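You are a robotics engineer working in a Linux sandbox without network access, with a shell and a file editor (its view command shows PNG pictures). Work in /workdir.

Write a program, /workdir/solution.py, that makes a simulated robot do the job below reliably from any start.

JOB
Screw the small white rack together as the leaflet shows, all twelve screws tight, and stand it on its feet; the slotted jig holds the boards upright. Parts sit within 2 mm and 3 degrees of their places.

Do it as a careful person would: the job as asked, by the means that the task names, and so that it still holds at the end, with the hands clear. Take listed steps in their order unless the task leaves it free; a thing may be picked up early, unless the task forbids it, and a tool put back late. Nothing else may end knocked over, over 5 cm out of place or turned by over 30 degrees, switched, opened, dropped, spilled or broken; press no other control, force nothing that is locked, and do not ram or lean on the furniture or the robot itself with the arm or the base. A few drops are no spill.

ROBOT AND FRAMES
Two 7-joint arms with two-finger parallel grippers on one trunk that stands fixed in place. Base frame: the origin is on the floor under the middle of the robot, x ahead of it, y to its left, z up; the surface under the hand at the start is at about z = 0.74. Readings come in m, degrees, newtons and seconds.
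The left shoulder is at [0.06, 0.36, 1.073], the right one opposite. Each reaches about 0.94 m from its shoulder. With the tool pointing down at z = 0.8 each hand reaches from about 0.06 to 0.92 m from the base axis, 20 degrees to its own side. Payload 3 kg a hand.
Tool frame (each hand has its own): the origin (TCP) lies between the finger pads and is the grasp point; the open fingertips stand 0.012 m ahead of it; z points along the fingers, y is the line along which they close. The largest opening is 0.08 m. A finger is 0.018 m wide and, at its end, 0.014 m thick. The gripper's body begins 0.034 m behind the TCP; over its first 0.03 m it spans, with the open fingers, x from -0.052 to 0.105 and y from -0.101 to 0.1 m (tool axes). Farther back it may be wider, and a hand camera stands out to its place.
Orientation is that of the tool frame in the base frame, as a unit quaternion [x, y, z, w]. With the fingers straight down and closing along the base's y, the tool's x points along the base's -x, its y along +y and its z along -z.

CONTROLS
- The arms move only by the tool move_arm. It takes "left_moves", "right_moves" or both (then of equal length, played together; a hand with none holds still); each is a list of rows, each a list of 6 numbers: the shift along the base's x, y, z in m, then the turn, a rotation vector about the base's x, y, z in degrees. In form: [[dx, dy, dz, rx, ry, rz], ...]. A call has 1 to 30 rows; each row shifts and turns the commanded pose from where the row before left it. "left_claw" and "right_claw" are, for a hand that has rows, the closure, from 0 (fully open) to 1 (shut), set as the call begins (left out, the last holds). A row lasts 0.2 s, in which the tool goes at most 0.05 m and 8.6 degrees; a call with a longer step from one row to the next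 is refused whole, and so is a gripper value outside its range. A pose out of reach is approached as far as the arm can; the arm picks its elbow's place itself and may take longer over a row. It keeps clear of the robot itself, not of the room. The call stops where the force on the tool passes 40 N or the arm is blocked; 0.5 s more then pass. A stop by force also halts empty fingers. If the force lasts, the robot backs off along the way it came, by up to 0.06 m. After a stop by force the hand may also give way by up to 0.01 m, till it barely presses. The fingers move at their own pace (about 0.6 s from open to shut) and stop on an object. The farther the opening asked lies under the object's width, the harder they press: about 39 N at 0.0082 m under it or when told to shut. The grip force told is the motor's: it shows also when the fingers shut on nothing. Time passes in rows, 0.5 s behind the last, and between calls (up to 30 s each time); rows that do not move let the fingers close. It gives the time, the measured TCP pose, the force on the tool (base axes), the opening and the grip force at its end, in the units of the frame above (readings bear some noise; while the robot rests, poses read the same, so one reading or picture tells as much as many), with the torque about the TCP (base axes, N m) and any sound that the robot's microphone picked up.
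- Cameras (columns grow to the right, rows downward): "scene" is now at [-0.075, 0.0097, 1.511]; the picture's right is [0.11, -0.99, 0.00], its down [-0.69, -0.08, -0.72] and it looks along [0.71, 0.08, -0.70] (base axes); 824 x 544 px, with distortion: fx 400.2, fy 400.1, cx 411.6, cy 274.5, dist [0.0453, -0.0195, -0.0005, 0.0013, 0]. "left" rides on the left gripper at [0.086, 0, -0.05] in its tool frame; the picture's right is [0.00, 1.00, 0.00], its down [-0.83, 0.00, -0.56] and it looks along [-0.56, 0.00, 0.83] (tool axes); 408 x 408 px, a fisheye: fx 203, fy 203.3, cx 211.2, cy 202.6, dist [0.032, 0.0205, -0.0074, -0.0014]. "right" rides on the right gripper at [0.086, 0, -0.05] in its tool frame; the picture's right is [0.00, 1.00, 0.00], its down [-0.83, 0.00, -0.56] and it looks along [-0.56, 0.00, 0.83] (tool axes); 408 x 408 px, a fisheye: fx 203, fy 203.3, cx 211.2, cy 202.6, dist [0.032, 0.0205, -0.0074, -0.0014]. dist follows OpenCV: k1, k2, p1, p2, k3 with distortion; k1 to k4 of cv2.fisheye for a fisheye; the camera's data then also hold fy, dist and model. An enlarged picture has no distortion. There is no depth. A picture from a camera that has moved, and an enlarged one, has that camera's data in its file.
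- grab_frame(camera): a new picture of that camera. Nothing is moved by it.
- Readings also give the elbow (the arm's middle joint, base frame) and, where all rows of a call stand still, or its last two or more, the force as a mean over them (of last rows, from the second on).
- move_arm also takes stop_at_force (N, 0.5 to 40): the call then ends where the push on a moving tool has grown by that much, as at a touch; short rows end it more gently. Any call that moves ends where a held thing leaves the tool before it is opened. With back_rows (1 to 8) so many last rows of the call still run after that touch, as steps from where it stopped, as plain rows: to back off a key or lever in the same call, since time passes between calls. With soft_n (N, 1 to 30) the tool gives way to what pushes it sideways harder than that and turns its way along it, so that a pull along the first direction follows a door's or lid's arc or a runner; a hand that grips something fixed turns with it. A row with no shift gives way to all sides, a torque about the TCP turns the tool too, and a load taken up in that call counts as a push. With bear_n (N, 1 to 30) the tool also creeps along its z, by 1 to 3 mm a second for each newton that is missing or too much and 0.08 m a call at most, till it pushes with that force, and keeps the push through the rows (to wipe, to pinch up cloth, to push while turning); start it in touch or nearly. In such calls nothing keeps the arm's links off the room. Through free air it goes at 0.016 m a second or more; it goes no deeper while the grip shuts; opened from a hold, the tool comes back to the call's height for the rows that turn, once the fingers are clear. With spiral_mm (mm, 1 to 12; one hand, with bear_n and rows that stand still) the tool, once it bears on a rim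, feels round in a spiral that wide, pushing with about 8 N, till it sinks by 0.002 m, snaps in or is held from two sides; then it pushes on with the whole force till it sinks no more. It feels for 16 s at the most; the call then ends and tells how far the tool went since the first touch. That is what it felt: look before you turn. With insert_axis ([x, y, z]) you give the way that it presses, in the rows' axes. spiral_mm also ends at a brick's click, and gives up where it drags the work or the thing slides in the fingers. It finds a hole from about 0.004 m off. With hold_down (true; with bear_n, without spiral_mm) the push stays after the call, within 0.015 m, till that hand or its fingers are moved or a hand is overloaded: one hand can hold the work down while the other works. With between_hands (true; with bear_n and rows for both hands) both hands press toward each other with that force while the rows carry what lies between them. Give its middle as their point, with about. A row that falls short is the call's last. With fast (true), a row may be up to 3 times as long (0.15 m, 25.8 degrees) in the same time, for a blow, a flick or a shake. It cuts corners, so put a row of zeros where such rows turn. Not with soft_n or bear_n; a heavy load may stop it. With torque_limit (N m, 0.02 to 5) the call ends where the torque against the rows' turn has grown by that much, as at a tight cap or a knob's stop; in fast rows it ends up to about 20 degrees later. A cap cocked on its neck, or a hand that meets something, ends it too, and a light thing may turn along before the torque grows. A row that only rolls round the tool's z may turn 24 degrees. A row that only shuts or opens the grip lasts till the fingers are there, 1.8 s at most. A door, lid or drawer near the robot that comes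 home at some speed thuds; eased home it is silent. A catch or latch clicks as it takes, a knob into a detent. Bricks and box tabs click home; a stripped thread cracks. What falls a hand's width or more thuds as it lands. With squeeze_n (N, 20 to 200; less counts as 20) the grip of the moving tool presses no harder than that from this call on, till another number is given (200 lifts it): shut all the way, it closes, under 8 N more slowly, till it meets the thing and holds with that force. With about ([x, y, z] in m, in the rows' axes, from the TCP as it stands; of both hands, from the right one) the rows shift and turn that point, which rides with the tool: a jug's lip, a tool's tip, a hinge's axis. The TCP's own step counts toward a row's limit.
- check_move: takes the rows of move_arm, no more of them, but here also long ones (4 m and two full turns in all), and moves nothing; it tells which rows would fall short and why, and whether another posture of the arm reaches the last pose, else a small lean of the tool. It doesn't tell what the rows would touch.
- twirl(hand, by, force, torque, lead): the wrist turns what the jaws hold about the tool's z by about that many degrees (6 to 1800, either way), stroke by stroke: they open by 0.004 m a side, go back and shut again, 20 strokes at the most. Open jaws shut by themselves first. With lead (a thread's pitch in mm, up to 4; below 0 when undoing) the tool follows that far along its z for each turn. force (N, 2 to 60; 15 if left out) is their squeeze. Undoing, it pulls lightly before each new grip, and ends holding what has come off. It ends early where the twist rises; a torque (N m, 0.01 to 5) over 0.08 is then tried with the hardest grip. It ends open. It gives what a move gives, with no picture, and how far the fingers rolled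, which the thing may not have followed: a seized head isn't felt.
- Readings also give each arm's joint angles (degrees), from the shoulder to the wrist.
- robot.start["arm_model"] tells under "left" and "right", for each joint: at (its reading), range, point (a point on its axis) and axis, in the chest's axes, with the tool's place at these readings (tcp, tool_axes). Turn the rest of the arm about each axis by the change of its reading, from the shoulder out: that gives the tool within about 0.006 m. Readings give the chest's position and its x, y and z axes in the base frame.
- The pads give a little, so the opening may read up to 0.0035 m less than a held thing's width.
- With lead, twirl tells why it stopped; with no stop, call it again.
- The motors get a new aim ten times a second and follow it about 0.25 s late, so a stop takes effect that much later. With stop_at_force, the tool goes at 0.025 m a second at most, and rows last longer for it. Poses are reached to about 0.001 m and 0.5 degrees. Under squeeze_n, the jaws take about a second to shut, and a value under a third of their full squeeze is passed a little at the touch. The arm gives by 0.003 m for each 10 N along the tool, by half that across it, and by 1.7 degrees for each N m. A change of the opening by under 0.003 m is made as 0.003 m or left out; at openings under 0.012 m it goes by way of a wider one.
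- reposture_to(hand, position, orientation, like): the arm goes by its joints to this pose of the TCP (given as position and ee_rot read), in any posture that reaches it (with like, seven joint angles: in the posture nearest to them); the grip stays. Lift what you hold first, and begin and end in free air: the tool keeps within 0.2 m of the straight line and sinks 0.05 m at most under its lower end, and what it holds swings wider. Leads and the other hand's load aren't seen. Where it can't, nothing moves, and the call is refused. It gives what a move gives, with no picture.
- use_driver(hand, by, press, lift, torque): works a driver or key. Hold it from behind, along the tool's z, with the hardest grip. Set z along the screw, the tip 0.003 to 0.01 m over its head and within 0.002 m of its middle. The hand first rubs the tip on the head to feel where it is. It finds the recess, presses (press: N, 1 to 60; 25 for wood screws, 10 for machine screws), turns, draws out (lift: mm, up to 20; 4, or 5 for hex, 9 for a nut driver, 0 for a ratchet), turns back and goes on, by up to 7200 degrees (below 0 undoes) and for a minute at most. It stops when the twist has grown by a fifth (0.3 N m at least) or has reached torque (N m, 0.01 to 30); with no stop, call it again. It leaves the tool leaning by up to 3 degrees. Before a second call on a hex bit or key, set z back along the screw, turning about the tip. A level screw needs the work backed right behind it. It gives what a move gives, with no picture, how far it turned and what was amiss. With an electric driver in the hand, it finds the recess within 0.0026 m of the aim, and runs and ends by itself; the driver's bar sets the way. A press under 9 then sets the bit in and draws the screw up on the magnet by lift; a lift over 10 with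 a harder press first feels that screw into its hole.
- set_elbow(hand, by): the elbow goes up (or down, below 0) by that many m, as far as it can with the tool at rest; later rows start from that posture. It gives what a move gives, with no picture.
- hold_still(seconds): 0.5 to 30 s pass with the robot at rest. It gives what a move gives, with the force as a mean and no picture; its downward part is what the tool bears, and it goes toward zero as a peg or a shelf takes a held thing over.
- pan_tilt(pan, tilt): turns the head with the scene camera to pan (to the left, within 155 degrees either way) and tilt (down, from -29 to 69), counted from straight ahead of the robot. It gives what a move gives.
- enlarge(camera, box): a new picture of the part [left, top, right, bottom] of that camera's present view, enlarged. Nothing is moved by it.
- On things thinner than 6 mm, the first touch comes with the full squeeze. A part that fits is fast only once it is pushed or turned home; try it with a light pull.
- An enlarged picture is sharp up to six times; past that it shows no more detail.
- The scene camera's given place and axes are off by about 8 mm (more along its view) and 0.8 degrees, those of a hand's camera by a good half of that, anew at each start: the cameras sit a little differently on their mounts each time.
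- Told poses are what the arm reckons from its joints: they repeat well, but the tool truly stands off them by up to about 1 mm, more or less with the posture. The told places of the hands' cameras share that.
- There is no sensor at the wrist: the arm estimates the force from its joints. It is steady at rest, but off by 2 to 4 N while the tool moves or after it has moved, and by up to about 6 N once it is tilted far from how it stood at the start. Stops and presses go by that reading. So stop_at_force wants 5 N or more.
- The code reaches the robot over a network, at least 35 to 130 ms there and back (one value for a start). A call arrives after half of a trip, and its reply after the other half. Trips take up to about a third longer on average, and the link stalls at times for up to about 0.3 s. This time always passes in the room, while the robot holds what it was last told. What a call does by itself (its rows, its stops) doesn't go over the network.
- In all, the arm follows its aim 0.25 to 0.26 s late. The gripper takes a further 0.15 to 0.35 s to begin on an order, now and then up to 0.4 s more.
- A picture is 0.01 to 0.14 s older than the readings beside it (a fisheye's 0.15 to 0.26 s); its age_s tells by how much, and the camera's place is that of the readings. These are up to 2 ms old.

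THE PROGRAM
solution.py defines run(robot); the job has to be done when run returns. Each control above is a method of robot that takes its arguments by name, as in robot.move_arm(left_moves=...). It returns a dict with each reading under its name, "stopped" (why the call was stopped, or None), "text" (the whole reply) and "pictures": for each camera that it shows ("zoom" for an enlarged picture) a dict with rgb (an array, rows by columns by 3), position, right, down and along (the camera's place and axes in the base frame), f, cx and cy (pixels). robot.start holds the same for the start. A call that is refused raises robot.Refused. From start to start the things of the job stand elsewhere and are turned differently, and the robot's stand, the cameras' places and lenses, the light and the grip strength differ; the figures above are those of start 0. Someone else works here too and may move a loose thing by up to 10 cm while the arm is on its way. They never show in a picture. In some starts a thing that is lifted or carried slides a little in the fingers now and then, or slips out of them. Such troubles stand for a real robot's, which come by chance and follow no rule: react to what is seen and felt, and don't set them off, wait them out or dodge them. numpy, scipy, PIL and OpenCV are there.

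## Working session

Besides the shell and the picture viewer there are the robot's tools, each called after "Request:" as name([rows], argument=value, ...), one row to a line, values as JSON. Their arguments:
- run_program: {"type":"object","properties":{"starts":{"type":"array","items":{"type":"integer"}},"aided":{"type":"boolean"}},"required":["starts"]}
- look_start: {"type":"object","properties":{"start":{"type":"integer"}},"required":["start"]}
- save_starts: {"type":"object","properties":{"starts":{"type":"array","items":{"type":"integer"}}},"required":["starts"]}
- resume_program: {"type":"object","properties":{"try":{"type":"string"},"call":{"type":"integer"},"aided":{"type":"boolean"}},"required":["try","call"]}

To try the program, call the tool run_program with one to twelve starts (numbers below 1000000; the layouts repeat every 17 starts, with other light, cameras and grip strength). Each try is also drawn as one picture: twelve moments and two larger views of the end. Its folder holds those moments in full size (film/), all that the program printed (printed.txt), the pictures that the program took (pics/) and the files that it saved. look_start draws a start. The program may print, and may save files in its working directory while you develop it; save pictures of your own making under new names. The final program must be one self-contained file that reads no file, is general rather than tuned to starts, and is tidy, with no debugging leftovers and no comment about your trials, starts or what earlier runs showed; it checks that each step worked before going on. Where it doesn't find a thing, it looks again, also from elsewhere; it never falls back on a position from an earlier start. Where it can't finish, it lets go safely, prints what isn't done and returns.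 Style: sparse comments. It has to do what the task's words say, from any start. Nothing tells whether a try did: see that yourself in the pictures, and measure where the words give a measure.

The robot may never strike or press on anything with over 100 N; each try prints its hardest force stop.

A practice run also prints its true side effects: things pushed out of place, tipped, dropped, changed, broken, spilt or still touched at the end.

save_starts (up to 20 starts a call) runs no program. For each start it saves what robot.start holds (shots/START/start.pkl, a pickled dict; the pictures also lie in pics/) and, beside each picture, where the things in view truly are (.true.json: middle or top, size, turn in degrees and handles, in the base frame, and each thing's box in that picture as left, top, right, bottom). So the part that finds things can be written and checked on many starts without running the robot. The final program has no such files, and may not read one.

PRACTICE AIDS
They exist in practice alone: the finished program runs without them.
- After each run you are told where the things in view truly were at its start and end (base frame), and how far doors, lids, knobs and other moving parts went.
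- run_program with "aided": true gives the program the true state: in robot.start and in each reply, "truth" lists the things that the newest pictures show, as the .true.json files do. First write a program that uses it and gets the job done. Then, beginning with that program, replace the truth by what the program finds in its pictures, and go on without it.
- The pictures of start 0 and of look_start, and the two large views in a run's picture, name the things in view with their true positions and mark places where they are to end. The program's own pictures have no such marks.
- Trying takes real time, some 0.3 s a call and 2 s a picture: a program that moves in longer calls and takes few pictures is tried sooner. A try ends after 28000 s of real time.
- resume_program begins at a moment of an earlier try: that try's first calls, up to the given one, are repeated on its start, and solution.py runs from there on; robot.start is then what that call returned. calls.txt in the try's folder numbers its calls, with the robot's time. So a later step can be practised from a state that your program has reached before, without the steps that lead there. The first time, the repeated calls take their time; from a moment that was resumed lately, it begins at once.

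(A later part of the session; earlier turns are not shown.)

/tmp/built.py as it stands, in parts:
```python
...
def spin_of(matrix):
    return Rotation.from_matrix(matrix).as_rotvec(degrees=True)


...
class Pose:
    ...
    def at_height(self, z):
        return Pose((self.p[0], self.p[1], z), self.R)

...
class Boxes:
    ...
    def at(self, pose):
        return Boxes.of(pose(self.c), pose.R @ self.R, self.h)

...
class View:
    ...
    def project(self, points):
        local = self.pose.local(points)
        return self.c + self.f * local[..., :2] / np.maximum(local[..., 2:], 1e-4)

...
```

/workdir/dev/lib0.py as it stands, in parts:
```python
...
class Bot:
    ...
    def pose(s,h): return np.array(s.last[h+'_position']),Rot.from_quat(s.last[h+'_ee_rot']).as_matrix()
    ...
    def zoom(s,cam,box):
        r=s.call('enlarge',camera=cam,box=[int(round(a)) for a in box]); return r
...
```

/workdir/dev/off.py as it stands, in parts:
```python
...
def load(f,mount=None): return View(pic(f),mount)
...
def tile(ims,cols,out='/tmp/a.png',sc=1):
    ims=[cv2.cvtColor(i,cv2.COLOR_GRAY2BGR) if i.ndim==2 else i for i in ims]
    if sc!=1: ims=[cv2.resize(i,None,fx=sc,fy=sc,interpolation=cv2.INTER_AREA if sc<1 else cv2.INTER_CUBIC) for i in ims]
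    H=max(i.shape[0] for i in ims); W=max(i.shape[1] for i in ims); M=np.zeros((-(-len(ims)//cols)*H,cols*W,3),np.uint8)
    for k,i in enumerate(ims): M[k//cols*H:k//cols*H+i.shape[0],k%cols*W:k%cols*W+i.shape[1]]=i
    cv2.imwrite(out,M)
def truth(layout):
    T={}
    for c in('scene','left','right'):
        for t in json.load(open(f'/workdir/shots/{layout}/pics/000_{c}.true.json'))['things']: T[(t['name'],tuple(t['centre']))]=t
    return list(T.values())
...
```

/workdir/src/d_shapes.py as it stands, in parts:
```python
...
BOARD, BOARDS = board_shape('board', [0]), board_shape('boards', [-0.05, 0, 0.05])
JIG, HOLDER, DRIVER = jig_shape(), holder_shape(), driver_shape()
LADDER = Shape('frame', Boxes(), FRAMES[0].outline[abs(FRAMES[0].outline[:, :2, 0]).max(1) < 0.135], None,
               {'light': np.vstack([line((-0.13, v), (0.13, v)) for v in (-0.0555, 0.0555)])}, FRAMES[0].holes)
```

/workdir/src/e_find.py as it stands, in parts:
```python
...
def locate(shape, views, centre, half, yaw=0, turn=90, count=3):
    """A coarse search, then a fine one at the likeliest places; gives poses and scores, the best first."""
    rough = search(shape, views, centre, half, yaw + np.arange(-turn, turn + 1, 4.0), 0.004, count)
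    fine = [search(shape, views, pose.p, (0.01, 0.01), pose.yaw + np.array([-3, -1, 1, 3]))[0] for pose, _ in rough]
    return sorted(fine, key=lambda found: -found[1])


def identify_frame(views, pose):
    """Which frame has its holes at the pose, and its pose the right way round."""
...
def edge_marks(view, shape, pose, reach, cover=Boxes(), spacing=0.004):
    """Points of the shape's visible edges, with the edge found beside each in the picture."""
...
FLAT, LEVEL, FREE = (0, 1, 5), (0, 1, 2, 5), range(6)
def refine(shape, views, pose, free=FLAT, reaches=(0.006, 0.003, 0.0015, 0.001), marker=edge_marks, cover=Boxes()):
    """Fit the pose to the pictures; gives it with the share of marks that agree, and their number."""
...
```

```bash
cd /workdir && cat src/f_bench.py dev/e.sh dev/rec.py dev/off.py && tail -n 80 solution.py
```

```text
# ---------------------------------------------------------------- the bench

def viewpoint(target, yaw, tilt, ahead, distance):
    """The tool pose whose camera has the target `ahead` degrees before the tool's axis."""
    return Pose.holding(CAMERA.p + spin(-Y * ahead) @ Z * distance, target, attitude(yaw, tilt))


class Bench:
    """The robot, what is known of the things, and moves that keep clear of them."""

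    def __init__(self, robot):
        self.robot, self.state = robot, robot.start
        self.lens = dict(robot.start['pictures'])
        self.left, self.right = Arm(self, 'left'), Arm(self, 'right')
        self.scene_fix = Pose()
        self.table, self.table_front = 0.74, 0.4
        self.things = {}

    def call(self, name, **arguments):
        try:
            reply = getattr(self.robot, name)(**arguments)
        except self.robot.Refused as refusal:
            raise Trouble(f'{name} was refused: {refusal}') from None
        if 'left_position' in reply:
            self.state = reply
        return reply

    def enlarge(self, camera, pixels, pad):
        size = np.array(self.lens[camera]['rgb'].shape[1::-1], float)
        low, high = np.clip(pixels.min(0) - pad, 0, size), np.clip(pixels.max(0) + pad, 0, size)
        half = size / 2 * np.clip(((high - low) / size).max(), 1 / 6, 1)
        middle = np.clip((low + high) / 2, half, size - half)
        box = [int(round(v)) for v in (*(middle - half), *(middle + half))]
        return self.call('enlarge', camera=camera, box=box)['pictures']['zoom']

    def scene(self, points):
        lens = self.lens['scene']
        local = (np.reshape(points, (-1, 3)) - lens['position']) @ np.c_[lens['right'], lens['down'], lens['along']]
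        view = View(self.enlarge('scene', np.array([lens['cx'], lens['cy']]) + lens['f'] * local[:, :2] / local[:, 2:], 8))
        view.pose = view.pose @ self.scene_fix
        return view

    def overview(self):
        return [self.scene([(x, y, self.table + 0.04) for x in (0.5, 1.0) for y in span])
                for span in ((-0.1, 0.68), (-0.6, 0.18))]

    def obstacles(self, without=()):
        boxes = Boxes([(self.table_front - 0.01, 1.5), (-0.9, 0.9), (self.table - 0.04, self.table)])
        for name, (solid, pose) in self.things.items():
            if name not in without:
                boxes += solid.at(pose)
        return boxes

    def other(self, arm):
        return self.left if arm is self.right else self.right

    def room(self, arm, poses, boxes, width=None):
        """The least gap along the poses; -1 where the arm can't follow them."""
        least, last = 1.0, None
        for pose in poses:
            joints = arm.links.easy(pose)
            if joints is None or last is not None and abs(joints - last).max() > 45:
                return -1.0
            last = joints
            least = min(least, (arm.hand(pose, width) + arm.links.boxes(joints)).gap(boxes))
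            if least < -0.005:
                break
        return least

    def route(self, arm, start, goal, width=None, margin=0.01, without=()):
        """Poses that lead up, across and down to the goal, as low as is clear; or None."""
        boxes = self.obstacles(without) + self.other(arm).body()
        ends = [arm.links.easy(pose, 0) for pose in (start, goal)]
        if ends[1] is None:
            return None
        halfway = arm.links.frames((ends[0] + ends[1]) / 2)[-1] if ends[0] is not None else None
        for back, z in itertools.product((0, 0.08, 0.16), [0, *np.arange(self.table + 0.04, 1.25, 0.025)]):
            up, down = (pose.at_height(max(z, pose.p[2])) for pose in (start, goal))
            if z and z < min(start.p[2], goal.p[2]):
                continue
            way = [up, down]
            if back or halfway is not None and abs(ends[0] - ends[1])[6] > 100:
                R = halfway.R if halfway is not None else goal.R
                way.insert(1, Pose((up.p + down.p) / 2 - X * back, R))
            across = [pose for a, b in zip(way, way[1:]) for pose in a.toward(b, 0.025, 10)]
            if self.room(arm, [up] + across, boxes, width) >= margin:
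                return [pose for pose, before in zip(way + [goal], [start] + way) if max(pose.apart(before)) > 1e-4]
        return None

    def travel(self, arm, goal, width=None, margin=0.01, without=(), **options):
        way = self.route(arm, arm.aim, goal, max(arm.width, width or 0), margin, without)
        if way is None:
            raise Trouble(f'no clear way for the {arm.side} hand')
        arm.move(*way, width=width, **options)

    def park(self, arm):
        place = Pose((0.42, 0.52 if arm is self.left else -0.44, 1.06), attitude())
        if arm.aim.apart(place)[0] > 0.01:
            self.travel(arm, place)

    def survey(self, arm, target, points, stances, width=None):
        """Pictures of the points from those stances (yaw, tilt, ahead, distance, sideways) that can be reached."""
        views = []
        bearing = heading(target - arm.links.shoulder) / 2
        for yaw, tilt, ahead, distance, sideways in stances:
            for more in (0, 8, 16):
                pose = viewpoint(target, bearing + yaw, tilt + more, ahead, distance) + level(bearing + 90) * sideways
                way = self.route(arm, arm.aim, pose, max(arm.width, width or 0), 0.02)
                if way is not None:
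                    arm.move(*way, width=width, rest=2)
                    views.append(arm.look(points))
                    break
        if not views:
            raise Trouble(f'the {arm.side} camera cannot get a view')
        return views

    def calibrate(self, arm, frame):
        """Find the hand camera's true mount from the holes of a frame; gives the frame's pose."""
        shape, corners = FRAMES[0], frame(1.25 * FRAMES[0].holes + [0, 0, 0])
        first = self.survey(arm, frame.p, frame.p + [(x, y, 0) for x in (-0.12, 0.12) for y in (-0.2, 0.2)],
                            [(0, 10, 15, 0.28, 0)])
        frame = locate(LADDER, first, frame.p, (0.05, 0.05), frame.yaw, 12, 1)[0][0]
        corners = frame(shape.holes * [1.15, 1.5, 1])
        views = self.survey(arm, frame.p, corners, [
            (0, 10, 20, 0.22, 0), (50, 10, 28, 0.26, 0), (0, 15, 20, 0.24, -0.07), (-50, 10, 28, 0.26, 0),
            (0, 15, 20, 0.24, 0.07), (0, 38, 5, 0.22, 0), (0, -5, 45, 0.32, 0), (0, 25, -5, 0.32, 0)])
        seen = [(view, marks) for view in views if (marks := hole_marks(view, shape, frame, 0.018))]
        if len(seen) < 5:
            raise Trouble('too few views of the frame to calibrate on')
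        units = np.array([1e-3] * 3 + [0.1] * 3)

        def errors(change):
            for view, _ in seen:
                view.pose = view.tool @ CAMERA.nudged(change[:6] * units)
            moved = frame.nudged(change[6:] * units)
            return np.r_[np.concatenate([misfit(view, marks, moved) for view, marks in seen]) * 1e3,
                         change[:6] * 0.01, change[9:11] * 0.05]

        fit = least_squares(errors, np.zeros(12), loss='soft_l1', f_scale=0.2)
        if np.percentile(abs(fit.fun), 85) > 0.4:
            raise Trouble('the views of the frame disagree')
        arm.mount = CAMERA.nudged(fit.x[:6] * units)
        self.note(f'{arm.side} camera calibrated', fit.x.round(2), np.percentile(abs(fit.fun), [50, 85, 100]).round(2), len(seen))
        return frame.nudged(fit.x[6:] * units)

    def calibrate_scene(self, view, rough, frame):
        """Correct the scene camera's pose by a frame whose rough pose in the view and true pose are known."""
        marks = hole_marks(view, FRAMES[0], rough, 0.01)
        if marks is None or len(marks[0]) < 8:
            return
        told, units = view.pose, np.array([0.008] * 3 + [0.8] * 3)

        def errors(change):
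            view.pose = told.nudged(change * units)
            return np.r_[misfit(view, marks, frame) / 3e-4, change]

        self.scene_fix = self.scene_fix.nudged(least_squares(errors, np.zeros(6), loss='soft_l1', f_scale=3).x * units)

    def note(self, *words):
        print(f'{self.state["t"]:6.1f}', *words, flush=True)
#!/bin/bash
# e.sh file... : src files given by letter, then stdin
cd /workdir; cat $(for l in $1; do ls src/${l}_*.py; done) $2 - > solution.py

import pickle,time
np.set_printoptions(precision=4,suppress=True,linewidth=170)
class Recorder:
    """dev only: keeps pictures, with tags, and truth"""
    def __init__(s,robot): s.r=robot; s.start=robot.start; s.Refused=robot.Refused; s.log=[]; s.tag=''; s.truth=[]; s.n=0
    def __getattr__(s,name):
        def f(**k):
            r=getattr(s.r,name)(**k); s.n+=1
            if 'truth' in r: s.truth=r['truth']
            if name=='enlarge': s.log.append((s.tag,k['camera'],s.n,r.get('truth')))
            return r
        return f
import sys,glob,json,pickle,time,os
src=''.join(open(f).read() for f in sorted(glob.glob('/workdir/src/[a-y]_*.py')))
open('/tmp/built.py','w').write(src); exec(compile(src,'/tmp/built.py','exec'))
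np.set_printoptions(precision=4,suppress=True,linewidth=170)
def pic(f):
    z=json.load(open(f[:-4]+'.json')); z['rgb']=cv2.imread(f)[:,:,::-1].copy(); return z
def load(f,mount=None): return View(pic(f),mount)
def bgr(log,gain=1): return np.clip((np.exp(log)-12)*gain,0,255).astype(np.uint8)[:,:,::-1].copy()
def tile(ims,cols,out='/tmp/a.png',sc=1):
    ims=[cv2.cvtColor(i,cv2.COLOR_GRAY2BGR) if i.ndim==2 else i for i in ims]
    if sc!=1: ims=[cv2.resize(i,None,fx=sc,fy=sc,interpolation=cv2.INTER_AREA if sc<1 else cv2.INTER_CUBIC) for i in ims]
    H=max(i.shape[0] for i in ims); W=max(i.shape[1] for i in ims); M=np.zeros((-(-len(ims)//cols)*H,cols*W,3),np.uint8)
    for k,i in enumerate(ims): M[k//cols*H:k//cols*H+i.shape[0],k%cols*W:k%cols*W+i.shape[1]]=i
    cv2.imwrite(out,M)
def truth(layout):
    T={}
    for c in('scene','left','right'):
        for t in json.load(open(f'/workdir/shots/{layout}/pics/000_{c}.true.json'))['things']: T[(t['name'],tuple(t['centre']))]=t
    return list(T.values())
def draw(im,v,segs,col=(0,255,0)):
    for s in segs:
        a,b=v.project(np.array(s[:2]))*8
        if max(abs(a).max(),abs(b).max())<1e6: cv2.line(im,tuple(int(x) for x in a),tuple(int(x) for x in b),col,1,cv2.LINE_AA,3)
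    return im
        """Find the hand camera's true mount from the holes of a frame; gives the frame's pose."""
        shape, corners = FRAMES[0], frame(1.25 * FRAMES[0].holes + [0, 0, 0])
        first = self.survey(arm, frame.p, frame.p + [(x, y, 0) for x in (-0.12, 0.12) for y in (-0.2, 0.2)],
                            [(0, 10, 15, 0.28, 0)])
        frame = locate(LADDER, first, frame.p, (0.05, 0.05), frame.yaw, 12, 1)[0][0]
        corners = frame(shape.holes * [1.15, 1.5, 1])
        views = self.survey(arm, frame.p, corners, [
            (0, 10, 20, 0.22, 0), (50, 10, 28, 0.26, 0), (0, 15, 20, 0.24, -0.07), (-50, 10, 28, 0.26, 0),
            (0, 15, 20, 0.24, 0.07), (0, 38, 5, 0.22, 0), (0, -5, 45, 0.32, 0), (0, 25, -5, 0.32, 0)])
        seen = [(view, marks) for view in views if (marks := hole_marks(view, shape, frame, 0.018))]
        if len(seen) < 5:
            raise Trouble('too few views of the frame to calibrate on')
        units = np.array([1e-3] * 3 + [0.1] * 3)

        def errors(change):
            for view, _ in seen:
                view.pose = view.tool @ CAMERA.nudged(change[:6] * units)
            moved = frame.nudged(change[6:] * units)
            return np.r_[np.concatenate([misfit(view, marks, moved) for view, marks in seen]) * 1e3,
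                         change[:6] * 0.01, change[9:11] * 0.05]

        fit = least_squares(errors, np.zeros(12), loss='soft_l1', f_scale=0.2)
        if np.percentile(abs(fit.fun), 85) > 0.4:
            raise Trouble('the views of the frame disagree')
        arm.mount = CAMERA.nudged(fit.x[:6] * units)
        self.note(f'{arm.side} camera calibrated', fit.x.round(2), np.percentile(abs(fit.fun), [50, 85, 100]).round(2), len(seen))
        return frame.nudged(fit.x[6:] * units)

    def calibrate_scene(self, view, rough, frame):
        """Correct the scene camera's pose by a frame whose rough pose in the view and true pose are known."""
        marks = hole_marks(view, FRAMES[0], rough, 0.01)
        if marks is None or len(marks[0]) < 8:
            return
        told, units = view.pose, np.array([0.008] * 3 + [0.8] * 3)

        def errors(change):
            view.pose = told.nudged(change * units)
            return np.r_[misfit(view, marks, frame) / 3e-4, change]

        self.scene_fix = self.scene_fix.nudged(least_squares(errors, np.zeros(6), loss='soft_l1', f_scale=3).x * units)

    def note(self, *words):
        print(f'{self.state["t"]:6.1f}', *words, flush=True)

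import pickle,time
np.set_printoptions(precision=4,suppress=True,linewidth=170)
class Recorder:
    """dev only: keeps pictures, with tags, and truth"""
    def __init__(s,robot): s.r=robot; s.start=robot.start; s.Refused=robot.Refused; s.log=[]; s.tag=''; s.truth=[]; s.n=0
    def __getattr__(s,name):
        def f(**k):
            r=getattr(s.r,name)(**k); s.n+=1
            if 'truth' in r: s.truth=r['truth']
            if name=='enlarge': s.log.append((s.tag,k['camera'],s.n,r.get('truth')))
            return r
        return f
def run(robot):
    rec=Recorder(robot); b=Bench(rec); L,R=b.left,b.right; out={}
    b.things['all']=(Boxes([(.55,1.1),(-.5,.65),(.74,.85)],[(.78,1.1),(-.45,.3),(.74,.97)]),Pose())
    b.park(R); b.park(L)
    b.call('pan_tilt',pan=0,tilt=45); b.lens['scene']=b.call('grab_frame',camera='scene')['pictures']['scene']
    rec.tag='scene'; V=b.overview(); C=np.array([.75,.05,0])
    F=locate(LADDER,V,C+Z*.76,(.25,.5),count=5); print([(f.p[:2],round(f.yaw),round(s,2)) for f,s in F])
    A,B=sorted([F[0][0],next(f for f,s in F if f.apart(F[0][0])[0]>.13)],key=lambda f:f.p[1])
    H=locate(HOLDER,V,C+Z*.74,(.25,.6),turn=30); print([(f.p[:2],round(f.yaw),round(s,2)) for f,s in H]); H=H[0][0]
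    b.things={'all':(Boxes([(.5,1.1),(-.6,.65),(.74,.78)],[(.55,1.1),(B.p[1]+.05,.7),(.74,.85)],[(H.p[0]+.04,1.1),(-.7,H.p[1]+.1),(.74,.97)]),Pose())}
    rec.tag='cal'; AL=b.calibrate(L,A); b.park(L); AR=b.calibrate(R,A); b.park(R); print(AL.p,AL.yaw,AR.p,AR.yaw)
    b.calibrate_scene(b.scene(A(FRAMES[0].holes*1.5)),A,AL); print(b.scene_fix.p,spin_of(b.scene_fix.R))
    rec.tag='scene2'; V=b.overview()
    D=locate(BOARDS,V,C+Z*.843,(.25,.6))[0][0]; J=locate(JIG,V,C+Z*.78,(.25,.6))[0][0]; H=locate(HOLDER,V,C+Z*.74,(.25,.6),turn=30)[0][0]
    for P in(D,J,H): print(P.p,round(P.yaw,1))
    box=lambda c,hx,hy:[c+[x,y,0] for x in(-hx,hx) for y in(-hy,hy)]
    rec.tag='A'; b.survey(L,AL.p,box(AL.p,.1,.19),[(0,15,10,.28,0)])
    rec.tag='jig'; b.survey(L,J.p,box(J.p,.08,.15),[(0,25,5,.26,s) for s in(-.03,.08)])
    rec.tag='B'; b.survey(L,B.p,box(B.p,.19,.08),[(0,15,10,.3,0)])
    rec.tag='boards'; b.survey(L,D.p,box(D.p,.12,.1)+box(D.p-Z*.09,.12,.1),[(0,15,10,.25,s) for s in(-.1,0,.1)]); b.park(L)
    for s in(.12,0,-.12):
        rec.tag='holder'; b.survey(R,H.p+[0,s,0],box(H.p+[-.02,s*.5,0],.17,.12),[(0,15,-1,.31,0)])
        rec.tag='driver'; R.look(box(H.p+[.09,.044,.1],.03,.03)+box(H.p+[.09,.044,.23],.03,.03))
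    pickle.dump(dict(log=rec.log,left=L.mount.__dict__,right=R.mount.__dict__,scene=b.scene_fix.__dict__,poses={k:v.__dict__ for k,v in dict(A=AL,B=B,D=D,J=J,H=H).items()}),open('log.pkl','wb'))
```

View /workdir/start0/pics/000_scene.png

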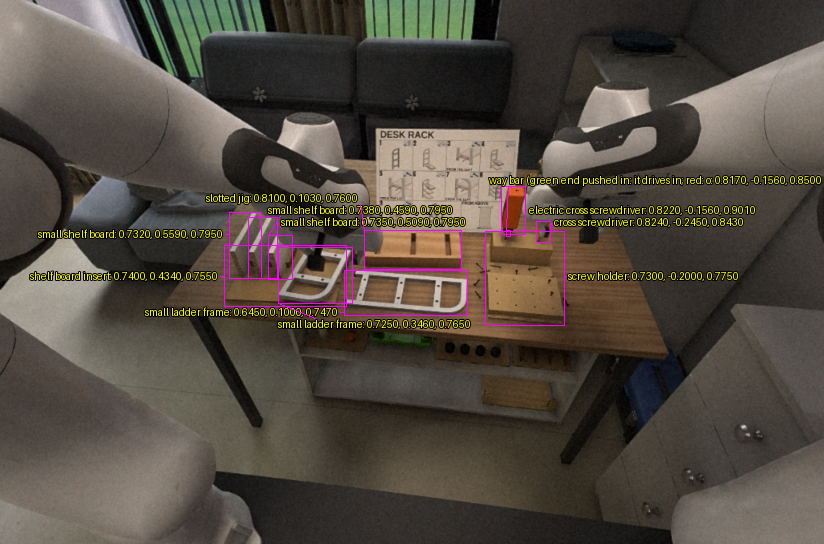

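```bash
cd /workdir && cat > /tmp/t.py <<'EOF'
exec(open('/workdir/dev/off.py').read())
for t in truth(0): print({k:v for k,v in t.items() if k not in('box',)})
L=pickle.load(open('runs/013_start18/log.pkl','rb'))
fs=sorted(glob.glob('runs/013_start18/pics/*zoom.png'))
print(len(fs),len(L['log']))
print([(l[0],l[1],os.path.basename(f)[:3]) for l,f in zip(L['log'],fs)])
EOF
python /tmp/t.py; ls shots | tr '\n' ' '
```

```text
{'name': 'small ladder frame', 'centre': [0.645, 0.1, 0.747], 'size': [0.31, 0.125, 0.014], 'yaw': -90.0, 'tilt': 0, 'foot_top_z': [0.74, 0.754]}
{'name': 'small shelf board', 'centre': [0.732, 0.559, 0.795], 'size': [0.17, 0.095, 0.014], 'yaw': 3.0, 'tilt': 90, 'foot_top_z': [0.748, 0.843]}
{'name': 'small shelf board', 'centre': [0.735, 0.509, 0.795], 'size': [0.17, 0.095, 0.014], 'yaw': 3.0, 'tilt': 90, 'foot_top_z': [0.748, 0.843]}
{'name': 'small shelf board', 'centre': [0.738, 0.459, 0.795], 'size': [0.17, 0.095, 0.014], 'yaw': 3.0, 'tilt': 90, 'foot_top_z': [0.748, 0.843]}
{'name': 'small ladder frame', 'centre': [0.725, 0.346, 0.765], 'size': [0.31, 0.125, 0.014], 'yaw': 174.0, 'tilt': 0, 'foot_top_z': [0.758, 0.772]}
{'name': 'electric cross screwdriver', 'centre': [0.822, -0.156, 0.901], 'size': [0.042, 0.042, 0.134], 'yaw': -90.0, 'tilt': 1, 'foot_top_z': [0.834, 0.968]}
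{'name': 'cross screwdriver', 'centre': [0.824, -0.245, 0.843], 'size': [0.032, 0.028, 0.19], 'yaw': -90.0, 'tilt': 1, 'foot_top_z': [0.748, 0.938]}
{'name': 'way bar (green end pushed in: it drives in; red: o', 'centre': [0.817, -0.156, 0.85], 'moves': 'slides', 'axis': [-1.0, 0.0, -0.01], 'now': 0.005, 'shut_open': [-0.005, 0.005]}
{'name': 'screw holder', 'centre': [0.73, -0.2, 0.775], 'size': [0.18, 0.29, 0.07], 'yaw': -90.0, 'tilt': 0, 'foot_top_z': [0.74, 0.81]}
{'name': 'electric cross screwdriver shaft', 'centre': [0.823, -0.155, 0.797], 'moves': 'turns', 'axis': [-0.01, -0.01, 1.0], 'pivot': [0.823, -0.155, 0.748], 'now': -0.1, 'shut_open': [0.0, 360.0]}
{'name': 'shelf board insert', 'centre': [0.74, 0.434, 0.755], 'size': [0.29, 0.33, 0.03], 'yaw': -87.0, 'tilt': 0, 'foot_top_z': [0.74, 0.77]}
{'name': 'slotted jig', 'centre': [0.81, 0.103, 0.76], 'size': [0.27, 0.12, 0.04], 'yaw': -85.0, 'tilt': 0, 'foot_top_z': [0.74, 0.78]}
36 36
[('scene', 'scene', '006'), ('scene', 'scene', '007'), ('cal', 'left', '010'), ('cal', 'left', '012'), ('cal', 'left', '014'), ('cal', 'left', '017'), ('cal', 'left', '019'), ('cal', 'left', '021'), ('cal', 'left', '024'), ('cal', 'left', '026'), ('cal', 'left', '029'), ('cal', 'right', '033'), ('cal', 'right', '035'), ('cal', 'right', '037'), ('cal', 'right', '040'), ('cal', 'right', '042'), ('cal', 'right', '044'), ('cal', 'right', '047'), ('cal', 'right', '049'), ('cal', 'right', '052'), ('cal', 'scene', '054'), ('scene2', 'scene', '055'), ('scene2', 'scene', '056'), ('A', 'left', '059'), ('jig', 'left', '061'), ('jig', 'left', '063'), ('B', 'left', '066'), ('boards', 'left', '068'), ('boards', 'left', '070'), ('boards', 'left', '072'), ('holder', 'right', '076'), ('driver', 'right', '077'), ('holder', 'right', '080'), ('driver',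 'right', '081'), ('holder', 'right', '083'), ('driver', 'right', '084')]
0 1 10 11 12 13 14 15 16 2 3 4 5 6 7 8 9 
```

```bash
cd /workdir && cat > /tmp/t.py <<'EOF'
exec(open('/workdir/dev/off.py').read())
fs=[glob.glob(f'runs/013_start18/pics/{n}_*zoom.png')[0] for n in '061 066 070 076 080 081'.split()]
ims=[cv2.imread(f) for f in fs]; print([i.shape for i in ims])
tile(ims,3,sc=0.75)
EOF
python /tmp/t.py
```

```text
[(408, 408, 3), (408, 408, 3), (408, 408, 3), (408, 408, 3), (408, 408, 3), (408, 408, 3)]
```

View /tmp/a.png

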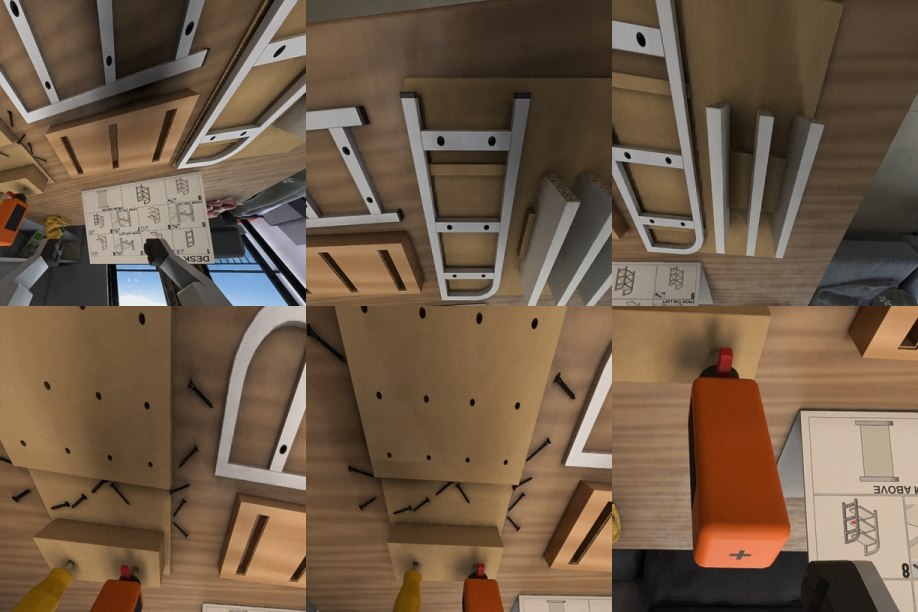

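```bash
cd /workdir && cat > /tmp/t.py <<'EOF'
exec(open('/workdir/dev/off.py').read())
L=pickle.load(open('runs/013_start18/log.pkl','rb'))
fs=sorted(glob.glob('runs/013_start18/pics/*zoom.png'))
M={k:Pose(**L[k]) for k in('left','right')}
P={k:Pose(**v) for k,v in L['poses'].items()}
V=lambda tag:[load(f,M[l[1]]) for l,f in zip(L['log'],fs) if l[0]==tag]
for t in truth(1):
    if 'size' in t and 'wood' not in t['name']: print(t['name'],t['centre'],t['yaw'],t['size'])
ims=[]
def show(shape,views,pose):
    for v in views[:2]:
        im=cv2.resize(v.rgb[:,:,::-1].copy(),None,fx=1,fy=1); 
        for mk in (edge_marks(v,shape,pose,.001),):
            for p,w in zip(v.project(pose(mk[0])),mk[3]): cv2.circle(im,tuple(int(x*8) for x in p),5,(0,255,0) if w>0 else (0,0,255),-1,cv2.LINE_AA,3)
        ims.append(im)
t=time.time()
for tag,shape,pose,free in(('jig',JIG,P['J'],FLAT),('jig',JIG,P['J'],LEVEL),('boards',BOARDS,P['D'],LEVEL),('holder',HOLDER,P['H'],FLAT),('holder',HOLDER,P['H'],LEVEL)):
    p,s,n=refine(shape,V(tag),pose,free); print(tag,pose.p,round(pose.yaw,1),'->',p.p,round(p.yaw,2),round(s,2),n,round(time.time()-t,2))
    if free==LEVEL: show(shape,V(tag),p)
    if tag=='boards':
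        for y in(-.05,0,.05):
            q,s,n=refine(BOARD,V(tag),p@Pose(Y*y),FREE,(.003,.0015,.001),cover=BOARDS.solid.at(p)); print('  ',q.p,spin_of(q.R),round(s,2),n)
vs=V('B'); b=locate(LADDER,vs,P['B'].at_height(.772).p,(.05,.05),P['B'].yaw,12,1)[0]; sh,p=identify_frame(vs,b[0]); print(b[1],sh.name,p.p,p.yaw)
q=refine(sh,vs,p,FREE,(.008,.003),hole_marks); print(q[0].p,spin_of(q[0].R),q[1:])
q=refine(sh,vs,q[0],FREE,(.002,.001)); print(q[0].p,spin_of(q[0].R),q[1:])
vs=V('A'); sh,p=identify_frame(vs,P['A']); print(sh.name,p.p,p.yaw)
q=refine(sh,vs,p,FREE,(.008,.003),hole_marks); print(q[0].p,spin_of(q[0].R),q[1:])
tile(ims,3)
EOF
python /tmp/t.py
```

```text
small ladder frame [0.645, 0.0, 0.747] -90.0 [0.31, 0.125, 0.014]
small shelf board [0.75, 0.464, 0.795] -4.0 [0.17, 0.095, 0.014]
small shelf board [0.746, 0.415, 0.795] -4.0 [0.17, 0.095, 0.014]
small shelf board [0.743, 0.365, 0.795] -4.0 [0.17, 0.095, 0.014]
small ladder frame [0.735, 0.258, 0.765] -4.0 [0.31, 0.125, 0.014]
black screw [0.646, -0.18, 0.743] 124.0 [0.008, 0.008, 0.03]
black screw [0.73, -0.198, 0.746] 111.0 [0.008, 0.008, 0.03]
black screw [0.773, -0.368, 0.751] 7.0 [0.008, 0.008, 0.03]
black screw [0.697, -0.19, 0.743] -104.0 [0.008, 0.008, 0.03]
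black screw [0.766, -0.416, 0.743] 179.0 [0.008, 0.008, 0.03]
black screw [0.747, -0.278, 0.751] -20.0 [0.008, 0.008, 0.03]
black screw [0.764, -0.339, 0.751] 34.0 [0.008, 0.008, 0.03]
slotted jig [0.787, 0.015, 0.76] -91.0 [0.27, 0.12, 0.04]
shelf board insert [0.741, 0.34, 0.755] -94.0 [0.29, 0.33, 0.03]
electric cross screwdriver [0.822, -0.256, 0.901] -90.0 [0.042, 0.042, 0.134]
cross screwdriver [0.824, -0.345, 0.843] -90.0 [0.032, 0.028, 0.19]
jig [0.784 0.016 0.78 ] -1.0 -> [0.7854 0.0158 0.78  ] -1.26 0.41 370 0.08
jig [0.784 0.016 0.78 ] -1.0 -> [0.7859 0.0151 0.7777] -1.27 0.68 615 0.15
boards [0.744 0.414 0.843] -5.0 -> [0.7444 0.4148 0.8412] -3.98 0.55 880 0.29
   [0.7413 0.3652 0.8409] [ 0.0375  0.1583 -4.1652] 0.67 352
   [0.7446 0.4148 0.8411] [-0.446   0.3767 -4.1264] 0.62 319
   [0.7482 0.4645 0.841 ] [-0.067   0.3529 -4.0075] 0.57 303
holder [ 0.726 -0.298  0.74 ] 1.0 -> [ 0.7277 -0.2992  0.74  ] -0.15 0.45 640 0.61
holder [ 0.726 -0.298  0.74 ] 1.0 -> [ 0.7288 -0.2993  0.7378] -0.14 0.49 704 0.72
0.5933488607406616 second frame [0.712 0.26  0.772] -4.0
[0.7137 0.2596 0.7699] [-0.1057  0.2595 -4.1335] (np.float64(1.0), 12)
[0.7139 0.2597 0.7691] [-0.1638  0.1496 -4.1415] (np.float64(0.859504132231405), 416)
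first frame [0.6438 0.0203 0.752 ] -90.06313760963768
[0.6435 0.0199 0.7516] [  0.1105  -0.0417 -89.993 ] (np.float64(1.0), 12)
```

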